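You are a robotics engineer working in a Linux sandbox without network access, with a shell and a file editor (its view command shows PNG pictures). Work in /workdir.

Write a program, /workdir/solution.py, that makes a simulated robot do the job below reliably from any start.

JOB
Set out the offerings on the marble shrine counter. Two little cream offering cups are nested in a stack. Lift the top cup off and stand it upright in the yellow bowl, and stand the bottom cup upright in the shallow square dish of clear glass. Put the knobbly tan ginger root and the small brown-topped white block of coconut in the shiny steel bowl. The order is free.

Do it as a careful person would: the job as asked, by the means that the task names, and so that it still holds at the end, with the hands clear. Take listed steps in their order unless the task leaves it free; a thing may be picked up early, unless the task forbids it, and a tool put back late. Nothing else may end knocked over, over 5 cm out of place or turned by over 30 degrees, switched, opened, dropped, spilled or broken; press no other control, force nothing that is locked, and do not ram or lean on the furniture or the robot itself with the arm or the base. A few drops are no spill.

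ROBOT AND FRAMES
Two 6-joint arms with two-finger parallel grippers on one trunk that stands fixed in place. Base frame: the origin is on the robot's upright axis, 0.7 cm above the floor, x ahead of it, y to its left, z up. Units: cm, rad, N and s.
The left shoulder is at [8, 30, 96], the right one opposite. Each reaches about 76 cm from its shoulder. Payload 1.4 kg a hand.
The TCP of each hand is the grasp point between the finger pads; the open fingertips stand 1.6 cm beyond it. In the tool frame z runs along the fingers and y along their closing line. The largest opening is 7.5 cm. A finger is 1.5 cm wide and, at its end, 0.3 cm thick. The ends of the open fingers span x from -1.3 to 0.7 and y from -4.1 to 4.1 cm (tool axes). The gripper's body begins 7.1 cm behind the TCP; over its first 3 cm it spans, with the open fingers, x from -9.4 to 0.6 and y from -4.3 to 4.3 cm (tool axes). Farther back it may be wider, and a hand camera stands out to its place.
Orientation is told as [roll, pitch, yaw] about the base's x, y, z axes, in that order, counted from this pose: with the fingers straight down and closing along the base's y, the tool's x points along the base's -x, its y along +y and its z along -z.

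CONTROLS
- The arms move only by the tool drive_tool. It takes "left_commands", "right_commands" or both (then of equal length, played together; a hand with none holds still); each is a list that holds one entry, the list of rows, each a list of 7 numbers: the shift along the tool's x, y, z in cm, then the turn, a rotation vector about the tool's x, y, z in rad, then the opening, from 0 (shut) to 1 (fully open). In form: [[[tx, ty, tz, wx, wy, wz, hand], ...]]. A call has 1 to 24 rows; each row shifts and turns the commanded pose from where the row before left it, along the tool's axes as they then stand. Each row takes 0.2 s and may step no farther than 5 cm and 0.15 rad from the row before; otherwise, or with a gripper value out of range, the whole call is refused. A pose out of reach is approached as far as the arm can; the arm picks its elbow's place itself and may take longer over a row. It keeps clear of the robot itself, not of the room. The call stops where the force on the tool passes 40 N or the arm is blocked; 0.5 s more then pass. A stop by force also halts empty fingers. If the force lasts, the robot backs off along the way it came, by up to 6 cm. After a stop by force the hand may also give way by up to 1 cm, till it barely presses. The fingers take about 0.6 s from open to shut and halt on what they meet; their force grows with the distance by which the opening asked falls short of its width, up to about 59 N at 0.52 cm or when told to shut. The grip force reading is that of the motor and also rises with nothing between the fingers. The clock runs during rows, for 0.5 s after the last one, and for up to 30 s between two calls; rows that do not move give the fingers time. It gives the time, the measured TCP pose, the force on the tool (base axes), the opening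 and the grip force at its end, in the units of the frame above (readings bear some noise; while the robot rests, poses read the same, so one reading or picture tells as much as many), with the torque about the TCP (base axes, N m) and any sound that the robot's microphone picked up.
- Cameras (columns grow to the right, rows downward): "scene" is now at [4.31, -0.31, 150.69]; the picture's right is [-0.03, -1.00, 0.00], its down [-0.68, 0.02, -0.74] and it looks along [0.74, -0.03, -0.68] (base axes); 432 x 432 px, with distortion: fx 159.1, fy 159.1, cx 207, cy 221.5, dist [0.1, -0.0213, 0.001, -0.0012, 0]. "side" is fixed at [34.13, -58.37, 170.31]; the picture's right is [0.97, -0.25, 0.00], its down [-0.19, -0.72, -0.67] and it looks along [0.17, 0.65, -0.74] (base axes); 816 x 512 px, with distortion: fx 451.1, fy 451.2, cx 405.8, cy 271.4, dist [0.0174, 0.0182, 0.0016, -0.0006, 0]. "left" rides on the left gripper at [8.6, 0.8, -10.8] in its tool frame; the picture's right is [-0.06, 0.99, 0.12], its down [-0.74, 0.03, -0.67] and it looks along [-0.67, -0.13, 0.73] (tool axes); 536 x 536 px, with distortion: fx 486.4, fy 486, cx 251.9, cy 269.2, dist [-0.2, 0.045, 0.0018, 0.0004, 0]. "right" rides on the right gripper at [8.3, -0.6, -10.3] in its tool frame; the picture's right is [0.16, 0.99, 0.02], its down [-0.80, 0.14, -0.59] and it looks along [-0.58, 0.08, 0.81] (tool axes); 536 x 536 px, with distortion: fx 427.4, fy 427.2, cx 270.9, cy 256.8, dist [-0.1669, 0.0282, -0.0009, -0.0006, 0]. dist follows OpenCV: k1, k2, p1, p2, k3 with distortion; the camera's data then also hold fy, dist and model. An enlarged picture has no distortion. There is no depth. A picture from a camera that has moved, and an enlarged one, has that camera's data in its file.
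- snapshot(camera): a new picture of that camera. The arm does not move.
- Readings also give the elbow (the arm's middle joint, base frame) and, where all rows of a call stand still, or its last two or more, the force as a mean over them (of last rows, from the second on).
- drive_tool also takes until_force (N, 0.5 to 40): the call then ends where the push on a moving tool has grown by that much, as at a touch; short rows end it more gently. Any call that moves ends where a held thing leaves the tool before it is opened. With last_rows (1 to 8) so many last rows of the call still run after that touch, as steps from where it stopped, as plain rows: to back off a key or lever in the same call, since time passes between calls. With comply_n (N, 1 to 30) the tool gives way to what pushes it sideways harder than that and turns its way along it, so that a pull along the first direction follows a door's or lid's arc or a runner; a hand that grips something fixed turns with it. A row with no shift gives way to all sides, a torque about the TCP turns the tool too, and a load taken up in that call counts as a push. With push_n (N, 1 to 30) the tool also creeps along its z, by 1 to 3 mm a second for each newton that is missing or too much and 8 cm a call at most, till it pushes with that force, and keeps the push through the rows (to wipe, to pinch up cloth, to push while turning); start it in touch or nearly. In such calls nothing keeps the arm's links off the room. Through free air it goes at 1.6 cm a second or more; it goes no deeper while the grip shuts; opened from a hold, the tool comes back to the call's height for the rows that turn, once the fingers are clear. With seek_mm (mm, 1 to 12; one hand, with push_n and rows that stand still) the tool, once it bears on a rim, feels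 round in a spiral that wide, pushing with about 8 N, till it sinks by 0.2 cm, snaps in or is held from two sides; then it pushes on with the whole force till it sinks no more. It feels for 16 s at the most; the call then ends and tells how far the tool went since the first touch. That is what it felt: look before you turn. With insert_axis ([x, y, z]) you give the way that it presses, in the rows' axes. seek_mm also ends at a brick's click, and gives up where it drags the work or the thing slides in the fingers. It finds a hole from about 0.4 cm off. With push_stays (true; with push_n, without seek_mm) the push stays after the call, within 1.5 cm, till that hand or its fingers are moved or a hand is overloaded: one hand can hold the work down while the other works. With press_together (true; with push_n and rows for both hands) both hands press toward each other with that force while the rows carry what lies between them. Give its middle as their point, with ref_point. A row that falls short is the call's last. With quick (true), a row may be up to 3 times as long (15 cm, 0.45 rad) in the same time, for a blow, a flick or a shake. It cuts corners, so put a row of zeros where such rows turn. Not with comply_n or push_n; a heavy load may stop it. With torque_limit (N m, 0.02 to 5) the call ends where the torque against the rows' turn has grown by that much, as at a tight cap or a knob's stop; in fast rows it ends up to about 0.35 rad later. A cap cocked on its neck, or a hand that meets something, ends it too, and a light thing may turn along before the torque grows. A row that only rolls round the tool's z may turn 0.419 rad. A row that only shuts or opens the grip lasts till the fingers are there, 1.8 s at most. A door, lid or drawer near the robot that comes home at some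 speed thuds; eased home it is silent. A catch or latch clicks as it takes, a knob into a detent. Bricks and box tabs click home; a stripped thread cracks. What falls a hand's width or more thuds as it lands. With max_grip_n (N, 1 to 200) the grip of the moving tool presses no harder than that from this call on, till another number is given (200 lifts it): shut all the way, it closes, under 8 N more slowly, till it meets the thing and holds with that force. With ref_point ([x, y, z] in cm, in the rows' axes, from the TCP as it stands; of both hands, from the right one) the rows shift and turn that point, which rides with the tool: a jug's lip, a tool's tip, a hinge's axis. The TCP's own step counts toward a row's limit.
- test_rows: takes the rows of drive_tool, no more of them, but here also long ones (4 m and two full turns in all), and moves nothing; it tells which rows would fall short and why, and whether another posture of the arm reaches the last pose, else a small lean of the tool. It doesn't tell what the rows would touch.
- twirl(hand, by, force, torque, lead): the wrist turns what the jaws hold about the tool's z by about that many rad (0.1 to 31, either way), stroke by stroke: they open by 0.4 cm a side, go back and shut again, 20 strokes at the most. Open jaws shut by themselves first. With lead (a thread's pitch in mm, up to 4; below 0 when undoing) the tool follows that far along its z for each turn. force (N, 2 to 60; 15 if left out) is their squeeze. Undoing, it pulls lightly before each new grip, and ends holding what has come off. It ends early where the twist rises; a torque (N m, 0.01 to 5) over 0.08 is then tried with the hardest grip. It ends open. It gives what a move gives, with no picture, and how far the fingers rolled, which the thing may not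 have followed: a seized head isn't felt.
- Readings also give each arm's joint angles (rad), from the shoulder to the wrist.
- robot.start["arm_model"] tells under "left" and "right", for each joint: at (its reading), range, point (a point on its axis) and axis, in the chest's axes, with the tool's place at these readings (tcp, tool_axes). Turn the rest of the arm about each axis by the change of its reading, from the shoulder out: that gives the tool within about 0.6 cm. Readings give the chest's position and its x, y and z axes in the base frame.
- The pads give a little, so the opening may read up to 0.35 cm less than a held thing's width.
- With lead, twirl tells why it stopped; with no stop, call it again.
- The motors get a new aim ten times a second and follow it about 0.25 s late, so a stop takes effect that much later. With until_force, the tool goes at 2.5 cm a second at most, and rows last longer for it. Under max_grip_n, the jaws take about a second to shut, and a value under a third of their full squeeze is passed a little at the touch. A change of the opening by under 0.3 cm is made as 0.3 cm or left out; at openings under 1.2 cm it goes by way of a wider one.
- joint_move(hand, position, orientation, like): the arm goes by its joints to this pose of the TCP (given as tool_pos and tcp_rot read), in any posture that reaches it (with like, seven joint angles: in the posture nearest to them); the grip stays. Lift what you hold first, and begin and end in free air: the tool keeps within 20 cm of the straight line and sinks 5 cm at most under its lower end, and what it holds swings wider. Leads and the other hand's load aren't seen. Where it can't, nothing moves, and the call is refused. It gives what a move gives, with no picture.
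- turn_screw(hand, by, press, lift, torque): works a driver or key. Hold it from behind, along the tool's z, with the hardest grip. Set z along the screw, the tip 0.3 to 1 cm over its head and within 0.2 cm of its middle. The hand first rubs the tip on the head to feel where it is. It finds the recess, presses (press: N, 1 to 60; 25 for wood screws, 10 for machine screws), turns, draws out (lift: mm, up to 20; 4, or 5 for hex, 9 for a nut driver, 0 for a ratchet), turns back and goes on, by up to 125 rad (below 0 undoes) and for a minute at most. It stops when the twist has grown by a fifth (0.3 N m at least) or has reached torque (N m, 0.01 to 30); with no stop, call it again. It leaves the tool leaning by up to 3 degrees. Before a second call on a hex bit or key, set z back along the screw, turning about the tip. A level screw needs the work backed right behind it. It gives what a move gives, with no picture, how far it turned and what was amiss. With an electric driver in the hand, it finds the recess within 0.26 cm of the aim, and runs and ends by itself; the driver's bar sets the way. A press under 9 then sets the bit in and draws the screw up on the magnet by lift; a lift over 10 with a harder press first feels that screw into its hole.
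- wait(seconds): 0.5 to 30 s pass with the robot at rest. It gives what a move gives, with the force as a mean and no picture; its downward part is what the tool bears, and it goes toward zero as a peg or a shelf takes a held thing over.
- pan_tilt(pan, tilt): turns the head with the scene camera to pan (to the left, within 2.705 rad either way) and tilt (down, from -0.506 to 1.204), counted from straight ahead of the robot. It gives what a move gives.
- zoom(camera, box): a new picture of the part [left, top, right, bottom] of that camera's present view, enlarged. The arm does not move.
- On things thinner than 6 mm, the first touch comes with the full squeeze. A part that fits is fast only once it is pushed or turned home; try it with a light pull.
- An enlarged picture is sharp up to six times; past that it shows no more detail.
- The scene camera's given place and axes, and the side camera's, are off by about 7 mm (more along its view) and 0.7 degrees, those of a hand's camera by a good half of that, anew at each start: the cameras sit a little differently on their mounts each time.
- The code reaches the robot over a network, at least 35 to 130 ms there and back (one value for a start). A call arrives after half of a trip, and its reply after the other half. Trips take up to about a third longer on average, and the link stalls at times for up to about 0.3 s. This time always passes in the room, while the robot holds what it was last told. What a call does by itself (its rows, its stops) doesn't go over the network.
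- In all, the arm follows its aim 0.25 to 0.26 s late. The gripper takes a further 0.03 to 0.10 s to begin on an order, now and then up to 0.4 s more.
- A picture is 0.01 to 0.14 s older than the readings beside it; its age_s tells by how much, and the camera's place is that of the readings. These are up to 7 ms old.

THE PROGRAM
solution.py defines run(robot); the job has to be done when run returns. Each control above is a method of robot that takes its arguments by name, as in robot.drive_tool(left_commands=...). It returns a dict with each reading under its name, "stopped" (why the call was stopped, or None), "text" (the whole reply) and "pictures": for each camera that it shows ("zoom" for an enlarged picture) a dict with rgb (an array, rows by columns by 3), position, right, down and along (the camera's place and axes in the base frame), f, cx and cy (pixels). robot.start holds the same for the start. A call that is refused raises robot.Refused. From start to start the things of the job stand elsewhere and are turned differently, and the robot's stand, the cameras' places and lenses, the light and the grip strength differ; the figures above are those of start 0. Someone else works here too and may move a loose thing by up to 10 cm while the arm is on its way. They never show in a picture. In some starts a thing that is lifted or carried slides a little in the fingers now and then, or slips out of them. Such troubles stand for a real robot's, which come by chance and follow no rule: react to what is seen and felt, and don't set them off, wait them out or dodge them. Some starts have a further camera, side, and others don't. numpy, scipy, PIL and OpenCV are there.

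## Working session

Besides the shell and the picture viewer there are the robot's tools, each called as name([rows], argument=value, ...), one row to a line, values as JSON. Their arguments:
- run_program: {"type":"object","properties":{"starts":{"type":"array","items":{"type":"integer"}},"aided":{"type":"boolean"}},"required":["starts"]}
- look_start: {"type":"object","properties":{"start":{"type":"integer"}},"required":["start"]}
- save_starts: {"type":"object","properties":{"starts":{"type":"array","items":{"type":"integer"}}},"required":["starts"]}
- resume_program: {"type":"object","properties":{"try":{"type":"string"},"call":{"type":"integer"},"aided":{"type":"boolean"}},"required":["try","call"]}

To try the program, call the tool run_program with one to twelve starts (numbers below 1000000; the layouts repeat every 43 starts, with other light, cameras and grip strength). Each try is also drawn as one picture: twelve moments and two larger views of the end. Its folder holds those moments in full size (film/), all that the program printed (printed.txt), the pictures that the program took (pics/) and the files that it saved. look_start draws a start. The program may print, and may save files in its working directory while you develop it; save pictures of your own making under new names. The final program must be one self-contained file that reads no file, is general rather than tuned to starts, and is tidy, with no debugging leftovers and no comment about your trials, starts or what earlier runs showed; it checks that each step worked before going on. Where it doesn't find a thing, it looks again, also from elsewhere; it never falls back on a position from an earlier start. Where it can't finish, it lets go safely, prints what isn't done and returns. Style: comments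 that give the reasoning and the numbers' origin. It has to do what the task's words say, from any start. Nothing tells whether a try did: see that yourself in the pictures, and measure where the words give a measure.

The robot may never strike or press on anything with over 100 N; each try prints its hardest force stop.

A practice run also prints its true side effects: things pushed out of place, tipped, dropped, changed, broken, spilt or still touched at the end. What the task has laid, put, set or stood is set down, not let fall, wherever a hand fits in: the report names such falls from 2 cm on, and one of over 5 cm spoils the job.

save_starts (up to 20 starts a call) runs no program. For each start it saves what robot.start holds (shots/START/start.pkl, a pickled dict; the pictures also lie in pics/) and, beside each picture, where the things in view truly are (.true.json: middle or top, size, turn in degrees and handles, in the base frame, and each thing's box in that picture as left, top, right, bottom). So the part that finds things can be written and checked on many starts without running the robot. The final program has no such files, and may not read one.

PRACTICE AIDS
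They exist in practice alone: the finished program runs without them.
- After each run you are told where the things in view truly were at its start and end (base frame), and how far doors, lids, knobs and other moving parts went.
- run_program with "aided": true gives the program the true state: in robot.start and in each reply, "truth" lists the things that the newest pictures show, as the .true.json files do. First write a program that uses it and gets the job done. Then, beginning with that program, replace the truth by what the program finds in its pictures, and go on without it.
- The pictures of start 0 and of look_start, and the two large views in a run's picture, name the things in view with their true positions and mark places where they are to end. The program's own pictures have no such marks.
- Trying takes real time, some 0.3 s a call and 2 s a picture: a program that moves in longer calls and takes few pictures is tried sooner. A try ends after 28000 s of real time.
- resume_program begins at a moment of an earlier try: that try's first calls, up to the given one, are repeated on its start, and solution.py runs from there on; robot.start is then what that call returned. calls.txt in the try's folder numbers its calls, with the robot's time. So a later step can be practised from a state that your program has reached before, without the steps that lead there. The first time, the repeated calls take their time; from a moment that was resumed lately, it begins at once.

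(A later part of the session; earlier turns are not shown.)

```bash
cd /workdir/dev; cat parts/60_job.py
```

```text
# ------------------------------------------------------------------- the job

TRIES = 6  # for each thing: enough for a change of hands, a moved thing and a slip, twice over


class Scene:
    """What stands where on the counter, as the head camera last saw it."""

    def __init__(self, robot, arms):
        self.robot, self.arms = robot, arms
        self.wide = Picture.of(robot.snapshot(camera="scene")["pictures"]["scene"])
        # One picture gives no distances: the top is first taken to be as high as the shoulders,
        # and then moved along the sight lines till the two bowls come out at their size.
        z, eye = arms[0].base[2], self.wide.position[2]
        yaw = counter_heading(self.wide, bearing(self.wide.axes[:, 2]), z)
        self.counter = find_counter([self.wide], yaw, z, 3, arms)
        pictures = self.enlargements()
        survey = Survey(pictures, self.counter, arms)
        bowls = [survey.find(kind, self.counter.middle) for kind in BOWLS]
        scale = np.mean([max(found, key=lambda bowl: bowl.score).scale for found in bowls if found] or [1.0])
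        self.counter = find_counter(pictures, yaw, eye - (eye - z) / scale, 8, arms)
        # While the cups are nested, "top cup" stands for the stack and there is no "bottom cup".
        self.things = {kind: Thing(kind, self.counter.middle) for kind in (*VESSELS, *FOODS)}
        self.things["top cup"] = Thing("stack", self.counter.middle)
        self.missing = set(self.things)  # those whose place isn't known, or that are in a hand
        self.ornaments, self.chart, self.first = [], None, None
        self.review(pictures)

    def enlargements(self, middles=np.linspace(-0.8, 0.8, 5) * SPAN, reach=15):
        """Enlarged pictures of the stretches of the counter that lie within `reach` cm of these middles."""
        counter, pictures = self.counter, []
        for along in middles:
            corners = [counter.leftward * (along + aside) + counter.inward * depth + counter.z * UP
                       for aside in (-reach, reach) for depth in (counter.front - 6, counter.back + 8)]
            uv = self.wide.project(np.array(corners)).clip(0, self.wide.rgb.shape[1::-1])
            if np.ptp(uv, axis=0).min() > 12:
                box = np.r_[uv.min(0), uv.max(0)].astype(int).tolist()
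                pictures.append(Picture.of(self.robot.zoom(camera="scene", box=box)["pictures"]["zoom"]))
        return pictures

    def known(self, *but):
        return [thing for name, thing in self.things.items() if name not in (*but, *self.missing)]

    def vessel_round(self, thing):
        """The name of the vessel that a thing is in, or None."""
        for name in VESSELS.keys() - self.missing:
            vessel = self.things[name]
            if vessel.shape.radii(vessel.inward(thing.middle)) < vessel.shape.top[-2, 0] - 1:
                return name
        return None

    def is_home(self, name):
        if name not in self.things or name not in HOMES or name in self.missing:
            return False
        return self.vessel_round(self.things[name]) == HOMES[name] and (name in FOODS or self.things[name].upright)

    def review(self, pictures=None, handled=None):
        """Look over the whole counter, with the arms out of the way, and find everything anew.

        A thing that was `handled` but not delivered may now rest in another way, so it is searched for afresh.
        """
        survey = Survey(pictures or self.enlargements(), self.counter, self.arms, self.first)
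        self.first = self.first or survey
        # The best known go first, so that a lost cup isn't taken for its twin.
        order = sorted(self.things, key=lambda name: 0.5 if name == handled else name in self.missing)
        self.missing |= {handled} - {None}
        if "top cup" in self.missing and "bottom cup" in self.things:
            self.check_nesting(survey)
        for name in order:
            if name in self.things:
                self.seek(survey, name)
        self.ornaments = survey.ornaments(self.known())
        self.chart = survey.chart(self.known())

    def glance(self, place, sought=None, but=None):
        """Look past the arm at what stands about a place, for someone may have moved it. Is `sought` seen?"""
        survey = Survey(self.enlargements([place @ self.counter.leftward], 24), self.counter, self.arms, self.first)
        seen = {}
        for name, thing in self.things.items():
            watched = name not in (but, *self.missing) and not self.is_home(name) and survey.edges.shows(thing)
            # The arm's shadow weakens an outline, so here three quarters of the usual score will do.
            if name == sought or watched and survey.refit(thing).score < 0.75:
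                seen[name] = self.seek(survey, name)
                if name in self.missing:
                    raise Setback(f"the {VESSELS.get(name, name)} is no longer where it was")
        return seen.get(sought)

    def check_nesting(self, survey):
        """A top cup that is lost may have dropped back into the other."""
        cup = self.things["bottom cup"]
        stack = survey.refit(Thing("stack", cup.place, cup.axes, cup.scale))
        if stack.score > max(1, survey.refit(cup).score):
            del self.things["bottom cup"]
            self.things["top cup"] = stack
            self.missing -= {"top cup", "bottom cup"}

    def candidates(self, survey, name):
        """Lists of matches for a thing: first those at its last place, then those anywhere."""
        last = self.things[name]
        if name not in self.missing:
            vessel = name in HOMES and self.vessel_round(last)
            yield survey.find_in(last.kind, self.things[vessel]) if vessel else [survey.refit(last)]
        found = survey.find(last.kind, last.middle, self.known(name) + self.ornaments)
        if last.kind in RESTS:
            taken = {self.vessel_round(other) for other in self.known(name) if other.kind == last.kind}
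            for vessel in VESSELS.keys() - taken - self.missing:
                found += survey.find_in(last.kind, self.things[vessel])
        yield found

    def seek(self, survey, name):
        """Find a thing anew, and tell whether it is seen. If not, it is missing, unless its place is hidden."""
        last, found = self.things[name], []

        def merit(thing):  # a match as and where the thing was counts for more than a stray one
            expected = name not in self.missing and length(thing.middle - last.middle) < 2
            return thing.score + 0.25 * expected - 0.1 * (not thing.upright)

        for matches in self.candidates(survey, name):
            found += matches
            if any(thing.score > 1.1 for thing in found):
                break
        best = max(found, key=merit, default=None)
        # A bowl's wall may hide what is behind it, and a food that was let go in it; a cup in it must show.
        excused = (name not in self.missing and not (last.kind == "cup" and self.vessel_round(last))
                   and not survey.edges.shows(last, self.known(name)))
        if best and (best.score > 1.1 if excused else merit(best) > 1):
            self.things[name] = best
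            self.missing.discard(name)
            return True
        if not excused:
            self.missing.add(name)
        return False

    def spots_in_home(self, name, arm):
        """Places for a thing on its vessel's floor, and what each costs."""
        home = self.things[HOMES[name]]
        way = bearing(home.place - arm.base)
        if name in FOODS:  # to one side, so that both lie on the floor; in a far bowl, on the near slope
            short, aside = combinations((-1.2, 0, 1.2, 2.4, 3.4), (-1.6, 0, 1.6))
            costs = 0.05 * short ** 2 + 1.2 * ((aside == 0) & (short < 2))
        else:
            room = home.shape.top[1, 0] * home.scale - SHAPES["cup"].wall[0, 0]
            short, aside = combinations(np.array([-0.5, -0.25, 0, 0.25, 0.5, 0.8]) * room, [0.0])
            costs = 3 * (short / room) ** 2
        spots = (home.at_height(home.shape.floor) - short[:, None] * heading(way)
                 + aside[:, None] * heading(way + np.pi / 2))
        return spots, costs

    def free_spots(self, arms, near):
        """Bare places on the counter, in the head's view, that these arms reach well, and what each costs."""
        counter, obstacles = self.counter, self.known() + self.ornaments
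        along, depth = combinations(np.arange(-SPAN, SPAN, 2.5), np.arange(counter.front + 6, counter.back - 6, 2.5))
        spots = along[:, None] * counter.leftward + depth[:, None] * counter.inward + counter.z * UP
        sight_lines = spots + np.linspace(0, 10, 4)[:, None, None] * unit(self.wide.position - spots)
        gaps = np.min([thing.distance(sight_lines) for thing in obstacles], (0, 1))
        costs = 0.01 * length(spots - near) + np.maximum(5.5 - gaps, 0) ** 2
        for arm in arms:
            axes = orientation(bearing(spots - arm.base), 42 * DEGREE)
            costs += Planner(arm, counter, obstacles).strain(spots + 2.2 * UP, axes, FULL_OPENING).clip(0, 30)
            costs += (np.maximum(length(spots - arm.base) - 50, 0) / 6) ** 2
        best = np.argsort(costs)[:4]
        return spots[best], costs[best]


class Job:
    def __init__(self, robot):
        self.arms = [Arm(robot, hand) for hand in SIDES]
        self.troubles = Setback, robot.Refused
        for arm in self.arms:
            # The hands start below the top and near its edge: they come straight up, then fold.
            position, axes = arm.pose()
            raised = np.array([min(position[0], 37.5), position[1], max(position[2], 100.5)])
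            arm.follow([arm.joints(raised, axes), arm.folded()])
        self.scene = Scene(robot, self.arms)

    def planner(self, arm, *but):
        return Planner(arm, self.scene.counter, self.scene.known(*but) + self.scene.ornaments)

    def confirm(self, arm, name, doubt=0.35):
        """Look from the hand: is the thing within about `doubt` cm of its place? If so, that is refined.

        Gives None where the counter's edge or another thing hides it, so that the hand can't tell.
        """
        edges, thing = arm.look(self.scene.chart), self.scene.things[name]
        eye = edges.picture.position
        if eye[2] < self.scene.counter.z:
            return None
        nearer = [other for other in self.scene.known(name, "glass")
                  if length(other.middle - eye) - other.shape.radius < length(thing.middle - eye)]
        yaw = 0.08 if thing.kind in FOODS or not thing.upright else 0.02 * thing.shape.square
        seen = Edges(edges.picture, edges.hidden | covered(edges.picture, nearer)).fit(
            thing, shift=(doubt, doubt, 0.1), twist=(0, 0, yaw), soft=6)
        if not Edges(edges.picture, ~edges.picture.valid).shows(thing, nearer) and seen.score < 0.55:
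            return None
        if seen.score < 0.33:
            return False
        too_high = (seen.place - thing.place) * UP  # it stands on the counter, so this is the hand's error
        arm.shift = arm.shift - too_high
        self.scene.things[name] = seen.moved(-too_high)
        return True

    def pick(self, arm, name, grasp, spots):
        """Take a thing up, with a grasp that suits the spots where it is to go."""
        scene = self.scene

        def sighted(doubt):
            if self.confirm(arm, name, doubt) is False:
                raise Setback(f"the {name} is no longer where it was")
            return scene.things[name]

        arm.opening = FULL_OPENING
        self.planner(arm).go_to_see(grasp.position + 7 * UP, grasp.axes, 7)
        sighted(0.35)
        scene.glance(grasp.position, but=name)
        thing = scene.things[name]
        _, grasp = self.planner(arm, name).transfer(thing, *spots)
        if not grasp:
            raise Setback(f"there is no way to take the {name}")
        offset = grasp.position - thing.place
        arm.opening = grasp.opening
        along_pads = UP - grasp.axes[2, 1] * grasp.axes[:, 1]
        self.planner(arm).go(arm.nearest(grasp.position + 3.2 * along_pads, grasp.axes))
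        thing = sighted(0.25)
        for _ in range(3):
            arm.settle(arm.nearest(thing.place + offset, grasp.axes))
            # From down here the camera sees the flat foods edge-on, which tells little but their height.
            thing = sighted(0.05 if name in FOODS else 0.15)
            if length(thing.place + offset - arm.pose()[0]) < (0.25 if thing.kind == "stack" else 0.35):
                break
        if not arm.take(lifted(thing), grasp.width):
            raise Setback(f"the fingers missed the {name}")
        position, axes = arm.pose()
        scene.things[name] = lifted(thing)
        scene.missing.add(name)
        if thing.kind == "stack":
            scene.things["bottom cup"] = Thing("cup", thing.place, thing.axes, thing.scale)
            self.part_cups(arm)
        arm.follow([arm.nearest(position + rise * UP, axes) for rise in (2, 4.2)], pace=1.0)
        arm.look(scene.chart)

    def part_cups(self, arm):
        """Nested cups cling, and jam anew if they tilt. So the top one rises in three small stages, till its
        foot is at the other's rim, and waits at each till the other is seen to stand on the counter."""
        (position, axes), lower = arm.pose(), self.scene.things["bottom cup"]
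        rises, waits = [0.8, 1.6, 2.5], 0
        while rises:
            arm.settle(arm.nearest(position + rises[0] * UP, axes), 0.2, 4)
            arm.pause(2.5)
            picture = arm.photo().moved(*arm.pose())
            edges = Edges(picture, ~picture.valid)
            seen = max((edges.fit(lower.moved(height * UP), (0.25, 0.25, 0.1), (0.04, 0.04, 0), soft=4)
                        for height in np.arange(0, rises[0] + 0.1, 0.4)), key=lambda cup: cup.score)
            if seen.middle[2] < lower.middle[2] + 0.3:
                rises.pop(0)
            elif (waits := waits + 1) > 15:
                arm.settle(arm.nearest(position, axes), 0.2, 2)
                arm.release()
                raise Setback("the cups don't come apart")

    def landing(self, arm, spots):
        landing = self.planner(arm).landing(arm.held, arm.width(), *spots)
        if landing.position is None:
            raise Setback(f"the {arm.hand} hand can't set its load down there")
        return landing

    def bring_home(self, arm, name):
        """Carry the load over its vessel, checking from before it and from above that it is still there."""
        scene, home = self.scene, HOMES[name]
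        last_seen = np.full(3, np.inf)
        for rise in (1, 3, 5, 7):  # from higher up, the load hides less of the vessel
            landing, vessel = self.landing(arm, scene.spots_in_home(name, arm)), scene.things[home]
            self.planner(arm).go_to_see(landing.above + rise * UP, landing.axes, 11)
            seen = self.confirm(arm, home) or scene.glance(vessel.place, home)
            if not seen or length(scene.things[home].place - vessel.place) > 1.5:
                continue
            # From above, little of the vessel may be in view; then a second look from here decides.
            unmoved, last_seen = length(scene.things[home].place - last_seen) < 1, scene.things[home].place
            self.planner(arm).go(arm.nearest(landing.above, landing.axes))
            if self.confirm(arm, home, 0.25) or unmoved:
                return self.set_down(arm, name, self.landing(arm, scene.spots_in_home(name, arm)))
        raise Setback(f"the {VESSELS[home]} is no longer where it was")

    def put_on_counter(self, arm, name, spots):
        landing = self.landing(arm, spots)
        self.planner(arm).go(arm.nearest(landing.above + UP, landing.axes))
        arm.look(self.scene.chart)
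        self.set_down(arm, name, self.landing(arm, spots))

    def set_down(self, arm, name, landing):
        """Lower the load and let go. The bowls are light and tip if pressed, so the hand stops just short."""
        arm.settle(arm.nearest(landing.position + 1.2 * UP, landing.axes), 0.2, 2)
        if name in FOODS:
            arm.settle(arm.nearest(landing.position + 0.35 * UP, landing.axes), 0.3, 1)
        else:
            arm.touch_down(landing.position, landing.axes, 1.5 if landing.fall < 0.2 else 0.3)
        self.scene.things[name] = arm.load().levelled(landing.spot[2])
        self.scene.missing.discard(name)
        arm.release()
        arm.follow([arm.nearest(place, landing.axes) for place in np.linspace(arm.pose()[0], landing.above, 3)[1:]], 1.2)

    def plan(self, name):
        """The arm and the grasp for a thing, and the spots on the counter if it can't go home at one go."""
        scene, thing = self.scene, self.scene.things[name]

        def cheapest(halts):
            plans = [(*self.planner(arm, name).transfer(thing, *(halt or scene.spots_in_home(name, arm))), arm, halt)
                     for arm, halt in halts]
            return min(plans, key=lambda plan: plan[0])[1:]

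        if name in FOODS or thing.upright:
            grasp, arm, halt = cheapest((arm, None) for arm in self.arms)
            if not grasp:  # the arm that reaches it passes it to the one that reaches its vessel
                first, second = (min(self.arms, key=lambda arm: length(end.place - arm.base))
                                 for end in (thing, scene.things[HOMES[name]]))
                grasp, arm, halt = cheapest([(first, scene.free_spots({first, second}, thing.place))])
        else:  # near its shoulder and the counter's edge, a hand can tilt most either way to stand a cup up
            grasp, arm, halt = cheapest((arm, scene.free_spots([arm], arm.base)) for arm in self.arms)
        if not grasp:
            raise Setback(f"there is no way to take the {name}")
        return grasp, arm, halt

    def move(self, name):
        grasp, arm, halt = self.plan(name)
        scene, delivered = self.scene, False
        try:
            self.pick(arm, name, grasp, halt or scene.spots_in_home(name, arm))
            if halt:
                self.put_on_counter(arm, name, halt)
            else:
                self.bring_home(arm, name)
                delivered = True
        except self.troubles as trouble:
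            print(f"Moving the {name}: {trouble}.")
            if name in scene.missing:  # the search for it begins under the hand
                scene.things[name] = scene.things[name].moved(arm.pose()[0] - scene.things[name].middle)
            self.back_off(arm, name)
        self.fold(arm)
        scene.review(handled=None if delivered else name)

    def back_off(self, arm, name):
        """Leave a step that failed: set the load down on bare marble, and rise over all that is loose."""
        for _ in range(2):
            if arm.held:
                with contextlib.suppress(*self.troubles):
                    self.put_on_counter(arm, name, self.scene.free_spots([arm], arm.pose()[0]))
        with contextlib.suppress(*self.troubles):
            if arm.held:
                arm.release()
            position, axes = arm.pose()
            rise = max(self.scene.counter.z + 11 - position[2], 0)
            arm.follow([arm.nearest(position + share * rise * UP, axes) for share in (0.3, 0.6, 1)], 1.5)

    def fold(self, arm):
        for _ in range(3):
            with contextlib.suppress(*self.troubles):
                self.planner(arm).go(arm.folded())
                break
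            self.back_off(arm, None)
        arm.trim = np.zeros(6)

    def search(self, names):
        """Look again for things that aren't seen: from the head, then all round from each hand."""
        scene, counter = self.scene, self.scene.counter
        scene.review()
        for arm in self.arms:
            post = arm.base * LEVEL + 33 * counter.inward + (counter.z + 18) * UP
            for aside in (-50, 0, 50):  # a hand's camera spans 60 degrees
                if names & scene.missing:
                    yaw = counter.yaw + SIDES[arm.hand] * aside * DEGREE
                    arm.opening = FULL_OPENING
                    self.planner(arm).go(arm.nearest(post, orientation(yaw, 30 * DEGREE)))
                    edges = arm.look(scene.chart)
                    grazing = slant(unit(edges.picture.rays(edges.picture.pixels()))) > 62 * DEGREE
                    edges.picture.valid = ~grow(edges.hidden | grazing, 6)
                    survey = Survey([edges.picture], counter, [other for other in self.arms if other is not arm])
                    for name in names & scene.missing:
                        scene.seek(survey, name)
            self.fold(arm)

    def work(self):
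        scene, tries = self.scene, dict.fromkeys(HOMES, 0)
        while True:
            undone = [name for name in HOMES if not scene.is_home(name)]
            ready = [name for name in undone if name in scene.things and tries[name] < TRIES]
            if not ready:
                break
            name = min(ready, key=tries.get)
            needed = {name, HOMES[name]}
            tries[name] += 1
            try:
                if needed & scene.missing:
                    self.search(needed)
                if needed & scene.missing:
                    tries[name] += 2
                else:
                    self.move(name)
            except self.troubles as trouble:
                print(f"Moving the {name}: {trouble}.")
                for arm in self.arms:
                    self.fold(arm)
        for name in undone:
            print(f"Not done: the {name} isn't seen in the {VESSELS[HOMES[name]]}.")


def run(robot):
    Job(robot).work()
```

```bash
cd /workdir/dev; cat parts/10_picture.py parts/20_shapes.py
```

```text
# ------------------------------------------------------------------ pictures

class Picture:
    """An image with its camera. `axes` holds right, down and along as columns."""

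    def __init__(self, rgb, position, axes, focal, centre, dist=None):
        self.rgb = np.asarray(rgb, np.float32)
        self.position = np.array(position, float)
        self.axes = np.array(axes, float)
        self.focal = np.array(focal, float)
        self.centre = np.array(centre, float)
        self.dist = np.zeros(5) if dist is None else np.array(dist, float)
        self.valid = np.ones(self.rgb.shape[:2], bool)

    @classmethod
    def of(cls, data):
        axes = np.column_stack([data["right"], data["down"], data["along"]])
        return cls(data["rgb"], data["position"], axes, [data["f"], data.get("fy", data["f"])],
                   [data["cx"], data["cy"]], data.get("dist"))

    def moved(self, position, axes):
        """The picture with its camera carried from a frame's own axes to where that frame stands."""
        return Picture(self.rgb, position + axes @ self.position, axes @ self.axes,
                       self.focal, self.centre, self.dist)

    def halved(self):
        rgb = cv2.resize(self.rgb, None, fx=0.5, fy=0.5, interpolation=cv2.INTER_AREA)
        return Picture(rgb, self.position, self.axes, self.focal / 2, self.centre / 2 - 0.25, self.dist)

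    def pixels(self):
        rows, columns = self.rgb.shape[:2]
        return np.stack(np.meshgrid(np.arange(columns), np.arange(rows)), -1).astype(float)

    def project(self, points):
        local = (points - self.position) @ self.axes
        depth = np.maximum(local[..., 2], 1e-3)
        x, y = local[..., 0] / depth, local[..., 1] / depth
        if self.dist.any():
            k1, k2, p1, p2, k3 = self.dist
            # The lens polynomial folds back far outside the image, so it is cut off there.
            r2 = np.minimum(x * x + y * y, 3.0)
            gain = 1 + r2 * (k1 + r2 * (k2 + r2 * k3))
            x, y = (x * gain + 2 * p1 * x * y + p2 * (r2 + 2 * x * x),
                    y * gain + 2 * p2 * x * y + p1 * (r2 + 2 * y * y))
        return np.stack([x, y], -1) * self.focal + self.centre

    def rays(self, uv):
        xy = (np.asarray(uv, float) - self.centre) / self.focal
        if self.dist.any():
            xy = cv2.undistortPoints(xy.reshape(-1, 1, 2), np.eye(3), self.dist).reshape(xy.shape)
        return np.concatenate([xy, np.ones_like(xy[..., :1])], -1) @ self.axes.T

    def on_level(self, uv, z):
        """Where the rays through these pixels come down to the height z."""
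        rays = self.rays(uv)
        return self.position + rays * (z - self.position[2]) / np.minimum(rays[..., 2:], -1e-3)


def top_view(pictures, middle, yaw, extent, scale):
    """Pictures from one place, redrawn as one that looks straight down.

    `yaw` is the heading of its upward direction; it spans `extent` cm about `middle`
    at `scale` pixels a cm. Level circles and squares keep their shape in it.
    """
    columns, rows = (int(e * scale) for e in extent)
    axes = np.column_stack([heading(yaw - np.pi / 2), -heading(yaw), -UP])
    local = (middle - pictures[0].position) @ axes
    view = Picture(np.zeros((rows, columns, 3)), pictures[0].position, axes, [local[2] * scale] * 2,
                   np.array([columns, rows]) / 2 - local[:2] * scale)
    points = view.on_level(view.pixels(), middle[2])
    total = np.full((rows, columns), 1e-6, np.float32)
    for picture in pictures:
        uv = picture.project(points)
        border = np.minimum(uv, np.array(picture.rgb.shape[1::-1]) - 1 - uv).min(-1)
        weight = np.clip(border - 1, 0, 60).astype(np.float32) ** 2  # fade, so seams make no edges
        view.rgb += sample(picture.rgb, uv) * weight[..., None]
        view.valid &= sample(np.float32(~picture.valid), uv) == 0
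        total += weight
    view.rgb /= total[..., None]
    view.valid &= total > 0.5
    return view


def hull_mask(picture, points):
    """The part of a picture that the convex hull of these points covers."""
    mask = np.zeros(picture.rgb.shape[:2], np.uint8)
    points = points[(points - picture.position) @ picture.axes[:, 2] > 0.5]
    if len(points) > 2:
        corners = picture.project(points).clip(-9e3, 9e3).round().astype(np.int32)
        cv2.fillConvexPoly(mask, cv2.convexHull(corners), 1)
    return mask > 0


def covered(picture, bodies):
    """The part of a picture that these things or arms cover."""
    mask = np.zeros(picture.rgb.shape[:2], bool)
    for body in bodies:
        mask |= body.mask(picture)
    return mask


def colours(rgb, marble):
    """Colour classes as masks. They are told against the marble, so a colour cast cancels."""
    tint = np.log((blur(rgb, 1.2) + 3) / (np.median(rgb[marble], 0) + 3))
    red, green, blue = np.moveaxis(tint, -1, 0)
    dark = green < -0.75
    yellow = green - blue > np.maximum(0.45, 2.2 * (red - green))
    warm = (red - blue > 0.2) & (red - green > 0.06) & ~yellow
    brown = warm & (2 * (red - 2 * green + blue) - green > 0.47)  # redder and darker than tan
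    return {"dark": dark & (red - blue < 0.25), "yellow": yellow, "warm": warm, "brown": brown,
            "tan": warm & ~brown, "plain": (np.abs(red - blue) < 0.3) & ~dark}


# -------------------------------------------------------------------- shapes

class Shape:
    """A round or square body, told by (radius, height) pairs in cm.

    wall: the outside, from foot to rim. hollow: the inside, from the axis out to the rim.
    rings: level edges seen all round from above. arcs: level edges seen on the near side only.
    spine: how much farther the body reaches along its x than its radius says.
    """

    def __init__(self, wall, hollow=(), rings=(), arcs=(), spine=0.0, square=False):
        self.wall = np.array(wall, float)
        self.radius, self.height = self.wall[:, 0].max(), self.wall[-1, 1]
        self.top = np.array([*(hollow or [(0, self.height)]), (self.radius, self.height)], float)
        self.floor = self.top[0, 1]
        self.rings, self.arcs, self.spine, self.square = list(rings), list(arcs), spine, square

    def ring(self, radius, height, count=44):
        """Points on a level ring, and its outward normals there."""
        out = heading((np.arange(count) + 0.499) * 2 * np.pi / count)
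        points = out / np.abs(out).max(1, keepdims=True) if self.square else out
        return points * (radius + self.spine, radius, 0) + height * UP, np.trunc(points) if self.square else out

    def surface(self):
        return np.vstack([self.ring(radius, height, 20)[0] for radius, height in self.wall])

    def depths(self):
        """Signed distance from the body by height (from -5 cm on) and radius, in half millimetres."""
        solid = np.zeros((1000, 400), np.uint8)
        section = np.vstack([(0, 0), self.wall, self.top[::-1]]) + (0, 5)
        cv2.fillPoly(solid, [np.round(section * 20).astype(np.int32)], 1)
        outside, inside = (cv2.distanceTransform(part, cv2.DIST_L2, 5) for part in (1 - solid, solid))
        return (outside - inside) / 20

    def radii(self, points):
        x, y = np.maximum(np.abs(points[..., 0]) - self.spine, 0), np.abs(points[..., 1])
        return np.maximum(x, y) if self.square else np.sqrt(x * x + y * y)

    def outline(self, eyes):
        """Points, tangents and visibility of the edges seen from these eyes, in the body's frame."""
        flare = (self.wall[1, 0] - self.wall[0, 0]) / (self.wall[1, 1] - self.wall[0, 1])
        parts = []
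        for radius, height in self.rings + self.arcs:
            edge, out = self.ring(radius, height)
            seen = ((eyes[:, None] - edge) * (out - flare * UP)).sum(-1) > 0
            if (radius, height) in self.rings:
                seen |= eyes[:, 2:] > height
            elif height < 0.2:  # the foot of a thing that has fallen over
                seen |= eyes[:, 2:] < 0
            parts.append((np.broadcast_to(edge, seen.shape + (3,)),
                          np.broadcast_to(np.cross(UP, out), seen.shape + (3,)), seen))
        if not self.square:
            parts += self.flanks(eyes)
        return [np.concatenate(column, 1) for column in zip(*parts)]

    def flanks(self, eyes):
        """The two lines on a round wall along which the sight lines graze it."""
        heights = np.linspace(0.08, 0.92, 12) * self.height
        radii = np.interp(heights, self.wall[:, 1], self.wall[:, 0])
        flares = (np.interp(heights + 0.01, self.wall[:, 1], self.wall[:, 0]) - radii) / 0.01
        cosine = (radii + flares * (eyes[:, 2:] - heights)) / length(eyes[:, None, :2])
        parts = []
        for sign in (1, -1):
            out = heading(bearing(eyes)[:, None] + sign * np.arccos(cosine.clip(-1, 1)))
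            parts.append((out * radii[:, None] + heights[:, None] * UP, out * flares[:, None] + UP,
                          np.abs(cosine) < 1))
        return parts


class Lumpy(Shape):
    """A body whose outline is that of a few overlapping ellipsoids, given as (centre, radii)."""

    def __init__(self, lumps, wall, spine):
        super().__init__(wall, spine=spine)
        self.lumps = np.array(lumps, float)
        ball = unit(np.column_stack(combinations(*[(-1.0, 0, 1)] * 3)))
        self.surface = np.vstack([centre + radii * ball for centre, radii in self.lumps])

    def outline(self, eyes):
        parts = []
        for index, (centre, radii) in enumerate(self.lumps):
            sight = (eyes - centre) / radii  # so scaled, the lump is a ball of radius 1
            share = 1 / length(sight)[:, None, None]
            first = unit(np.cross(sight, UP + 0.01))[:, None]
            second = np.cross(unit(sight)[:, None], first)
            angles = np.arange(0, 2 * np.pi, 0.6 / radii.sum())[:, None]
            circle = np.cos(angles) * first + np.sin(angles) * second
            limb = centre + radii * (share ** 2 * sight[:, None] + np.sqrt(1 - share ** 2) * circle)
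            seen = np.ones(limb.shape[:2], bool)
            for other, size in np.delete(self.lumps, index, 0):
                seen &= length(np.cross((limb - other) / size, unit((limb - eyes[:, None]) / size))) > 1
            parts.append((limb, (np.cos(angles) * second - np.sin(angles) * first) * radii, seen))
        return [np.concatenate(column, 1) for column in zip(*parts)]


SHAPES = {
    "cup": Shape([(1.41, 0), (2.4, 3.62)], rings=[(2.28, 3.6)], arcs=[(1.41, 0)]),
    "stack": Shape([(1.41, 0), (2.4, 3.62), (2.1, 3.63), (2.4, 4.82)],
                   rings=[(2.28, 4.8)], arcs=[(2.28, 3.62), (1.41, 0)]),
    "yellow": Shape([(3.42, 0), (5.98, 6.15)], hollow=[(0, 0.7), (2.8, 0.7), (5.3, 6.15)],
                    rings=[(5.93, 6.13)], arcs=[(3.35, 0)]),
    "steel": Shape([(3.4, 0), (4.65, 1.5), (6.1, 3.35), (6.45, 5.6)],
                   hollow=[(0, 0.7), (3.2, 0.7), (5.5, 3.4), (6.0, 5.6)], rings=[(6.5, 5.6)], arcs=[(3.4, 0.1)]),
    "glass": Shape([(6.0, 0), (6.0, 2.7)], hollow=[(0, 1.2), (4.6, 1.2), (4.7, 2.7)],
                   rings=[(5.92, 2.52), (4.65, 2.45), (5.95, 0.08)], square=True),
    "coconut": Shape([(1.42, 0), (1.42, 1.6)], rings=[(1.43, 1.5)], arcs=[(1.33, 1.15), (1.3, 0.15)],
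                     spine=0.62, square=True),
    "ginger": Lumpy([[(0, 0, 1.1), (2.92, 1.23, 1.09)], [(1.09, 1.17, 0.8), (0.92, 0.92, 0.68)],
                     [(-1.43, -1.12, 0.73), (0.67, 0.67, 0.54)]], [(1.2, 0), (1.7, 0.9), (0.5, 2.2)], spine=1.3),
    "pagoda": Shape([(6.0, 0), (0.5, 40)]),
    "censer": Shape([(4.2, 0), (7.2, 4.5), (8.0, 9.1)]),
}

# How a thing may come to rest: turned from its usual stand about its x and y, in degrees.
# A cup lies on its cone's side; the ginger can stand on edge, propped on a knob.
RESTS = {"cup": [(0, 0), (0, 75), (180, 0)], "coconut": [(0, 0), (90, 0), (0, 90), (180, 0)],
         "ginger": [(0, 0), (71, 0), (-71, 0), (116, 0), (-116, 0), (180, 0)]}

# Each kind's colour class, the share of its area that should have it, and the least outline score
# that counts from the head: midway between what the thing itself and what bare veins can give.
LOOKS = {"cup": ("plain", 0.3, 0.4), "stack": ("plain", 0.6, 0.37), "yellow": ("yellow", 0.6, 0.4),
         "steel": ("plain", 0.5, 0.38), "glass": ("plain", 0.6, 0.36), "coconut": ("brown", 0.3, 0.44),
         "ginger": ("tan", 0.5, 0.5)}


class Thing:
    """A shape whose foot is at `place`; `score` tells how well it matched its picture."""

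    def __init__(self, kind, place, axes=np.eye(3), scale=1.0, score=0.0):
        self.kind, self.shape, self.score = kind, SHAPES[kind], score
        self.place, self.axes, self.scale = np.array(place, float), axes, scale
        self.middle = self.at_height(self.shape.height / 2)
        self.surface = self.outward(self.shape.surface)
        self.upright = axes[2, 2] > 0.9

    @classmethod
    def resting(cls, kind, spot, yaw, rest, scale=1.0):
        """A thing that rests on this spot in one of its RESTS."""
        thing = cls(kind, spot, turn(yaw * UP) @ turn(np.radians([*rest, 0])), scale)
        return thing.moved(spot - (*thing.middle[:2], thing.surface[:, 2].min()))

    def outward(self, points):
        """Points of the shape's frame in the frame that the thing stands in."""
        return self.place + self.scale * points @ self.axes.T

    def inward(self, points):
        return (points - self.place) @ self.axes / self.scale

    def at_height(self, height):
        return self.outward(height * UP)

    def rim(self, radius=None):
        return self.outward(self.shape.ring(radius or self.shape.wall[-1, 0], self.shape.height)[0])

    def moved(self, position, axes=np.eye(3)):
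        return Thing(self.kind, position + axes @ self.place, axes @ self.axes, self.scale, self.score)

    def levelled(self, z):
        """The thing as it comes to stand if it is let go over the height z."""
        upright = Rotation.align_vectors([UP], [self.axes[:, 2]])[0].as_matrix() @ self.axes
        return Thing(self.kind, [*self.middle[:2], z], upright, self.scale, self.score)

    def seen_from(self, position, axes):
        return self.moved(-position @ axes, axes.T)

    def outline(self, eye):
        """Points and tangents of the edges that are seen from this eye."""
        points, tangents, visible = self.shape.outline(self.inward(eye)[None])
        return self.outward(points[visible]), tangents[visible] @ self.axes.T

    def mask(self, picture):
        return hull_mask(picture, self.surface)

    def distance(self, points):
        """Signed distance of points from the body; far points read too near, but still far."""
        local = self.inward(points)
        rows = (20 * local[..., 2] + 100.5).astype(int).clip(0, 999)
        columns = (20 * self.shape.radii(local) + 0.5).astype(int).clip(0, 399)
        return self.shape.depths[rows, columns] * self.scale

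    def top_under(self, points):
        """Height of the upright body's upper surface under these points; its foot's beside it."""
        radii = self.shape.radii(self.inward(points))
        return self.place[2] + self.scale * np.interp(radii, *self.shape.top.T, right=0)


# ------------------------------------------------------------ outline fitting

def climb(score, start, spread, rounds=8, count=120):
    """Maximise score(vectors) near `start` by drawing samples about the best so far."""
    random = np.random.default_rng(0)
    best, middle, spread = np.array(start, float), np.array(start, float), np.array(spread, float)
    for _ in range(rounds):
        tries = np.vstack([best, middle, middle + spread * random.standard_normal((count, len(best)))])
        scores = score(tries)
        order = np.argsort(-scores)[:8]
        best = tries[order[0]]
        middle = (best + tries[order[:4]].mean(0)) / 2
        spread = 0.35 * spread + 0.5 * np.sqrt(((tries[order] - middle) ** 2).mean(0))
    return best, float(scores[order[0]])


class Edges:
    """Which way the edges of a picture run, whatever their contrast.

    The field is the colour structure tensor over the edge energy near by, so that the faint rim
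    of a cream cup on marble counts about as much as a strong edge, and veins average out to 0.
    """

    def __init__(self, picture, hidden):
        self.picture, self.hidden = picture, hidden
        self.fields = {}

    def field(self, soft, hue_only=False):
        """The two tensor terms and whether a pixel is seen, blurred by `soft` pixels."""
        key = soft, hue_only
        if key not in self.fields:
            self.fields[key] = blur(self.field(0, hue_only), soft) if soft else self.tensor(hue_only)
        return self.fields[key]

    def tensor(self, hue_only):
        sigma = 1.8 if hue_only else 1.0
        image = blur(np.log(self.picture.rgb + 20), sigma)
        if hue_only:
            image -= image.mean(-1, keepdims=True)
        gx, gy = (cv2.Sobel(image, -1, *order, scale=1 / 8) for order in ((1, 0), (0, 1)))
        energy = (gx * gx + gy * gy).sum(-1)
        grain = 2 * np.percentile(energy[self.picture.valid], 30) + 1e-9
        norm = energy / 2 + blur(energy, 3 * sigma) + grain
        field = np.dstack([(gx * gx - gy * gy).sum(-1), 2 * (gx * gy).sum(-1), norm]) / norm[..., None]
        return field * ~grow(self.hidden, 4)[..., None]

    def shows(self, thing, others=()):
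        """Whether enough of the thing's place is in view, past these others, to tell that it is gone."""
        area = thing.mask(self.picture)
        return (area & ~self.hidden & ~covered(self.picture, others)).sum() > 0.7 * area.sum()

    def support(self, points, tangents, visible, soft=0.8, hue_only=False):
        """Mean agreement (about 0 by chance, about 1 at best) of 3-D curves with the edges."""
        uv = self.picture.project(points)
        u, v = np.moveaxis(unit(self.picture.project(points + 0.01 * tangents) - uv), -1, 0)
        a, b, seen = np.moveaxis(sample(self.field(soft, hue_only), uv), -1, 0)
        agreement = ((a * (v * v - u * u) - 2 * b * u * v) * visible).sum(-1)
        # Hidden stretches are excused, but no more than six tenths of an outline.
        return agreement / (np.maximum((seen * visible).sum(-1), 0.4 * visible.sum(-1)) + 1e-6)

    def fit(self, thing, shift=(0.3, 0.3, 0), twist=(0, 0, 0), size=0.0, soft=2.5):
        """The thing moved to match best. The numbers say how far it may be off, in cm, rad and share."""
        spread = np.array([*shift, *twist, size], float)
        # The ginger's dark rings would pass for its outline, but they have its hue.
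        hue_only = thing.kind == "ginger"

        def changed(changes):
            turns = turn(changes[:, 3:6])
            places = thing.middle + changes[:, :3] + turns @ (thing.place - thing.middle)
            return places, turns @ thing.axes, thing.scale + changes[:, 6:]

        def scores(changes, softness):
            places, axes, scales = changed(changes)
            eyes = np.einsum("ni,nij->nj", self.picture.position - places, axes) / scales
            points, tangents, visible = thing.shape.outline(eyes)
            frames = axes.transpose(0, 2, 1) * scales[..., None]
            stray = ((changes / np.maximum(spread, 1e-6)) ** 2).sum(1)
            return self.support(points @ frames + places[:, None], tangents @ frames, visible,
                                softness, hue_only) - 0.004 * stray

        count = 30 * np.count_nonzero(spread)
        change, _ = climb(lambda changes: scores(changes, soft), np.zeros(7), spread, count=count)
        change, score = climb(lambda changes: scores(changes, 1.0), change, 0.2 * spread, 6, count)
        places, axes, scales = changed(change[None])
        return Thing(thing.kind, places[0], axes[0], scales[0, 0], score)
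```

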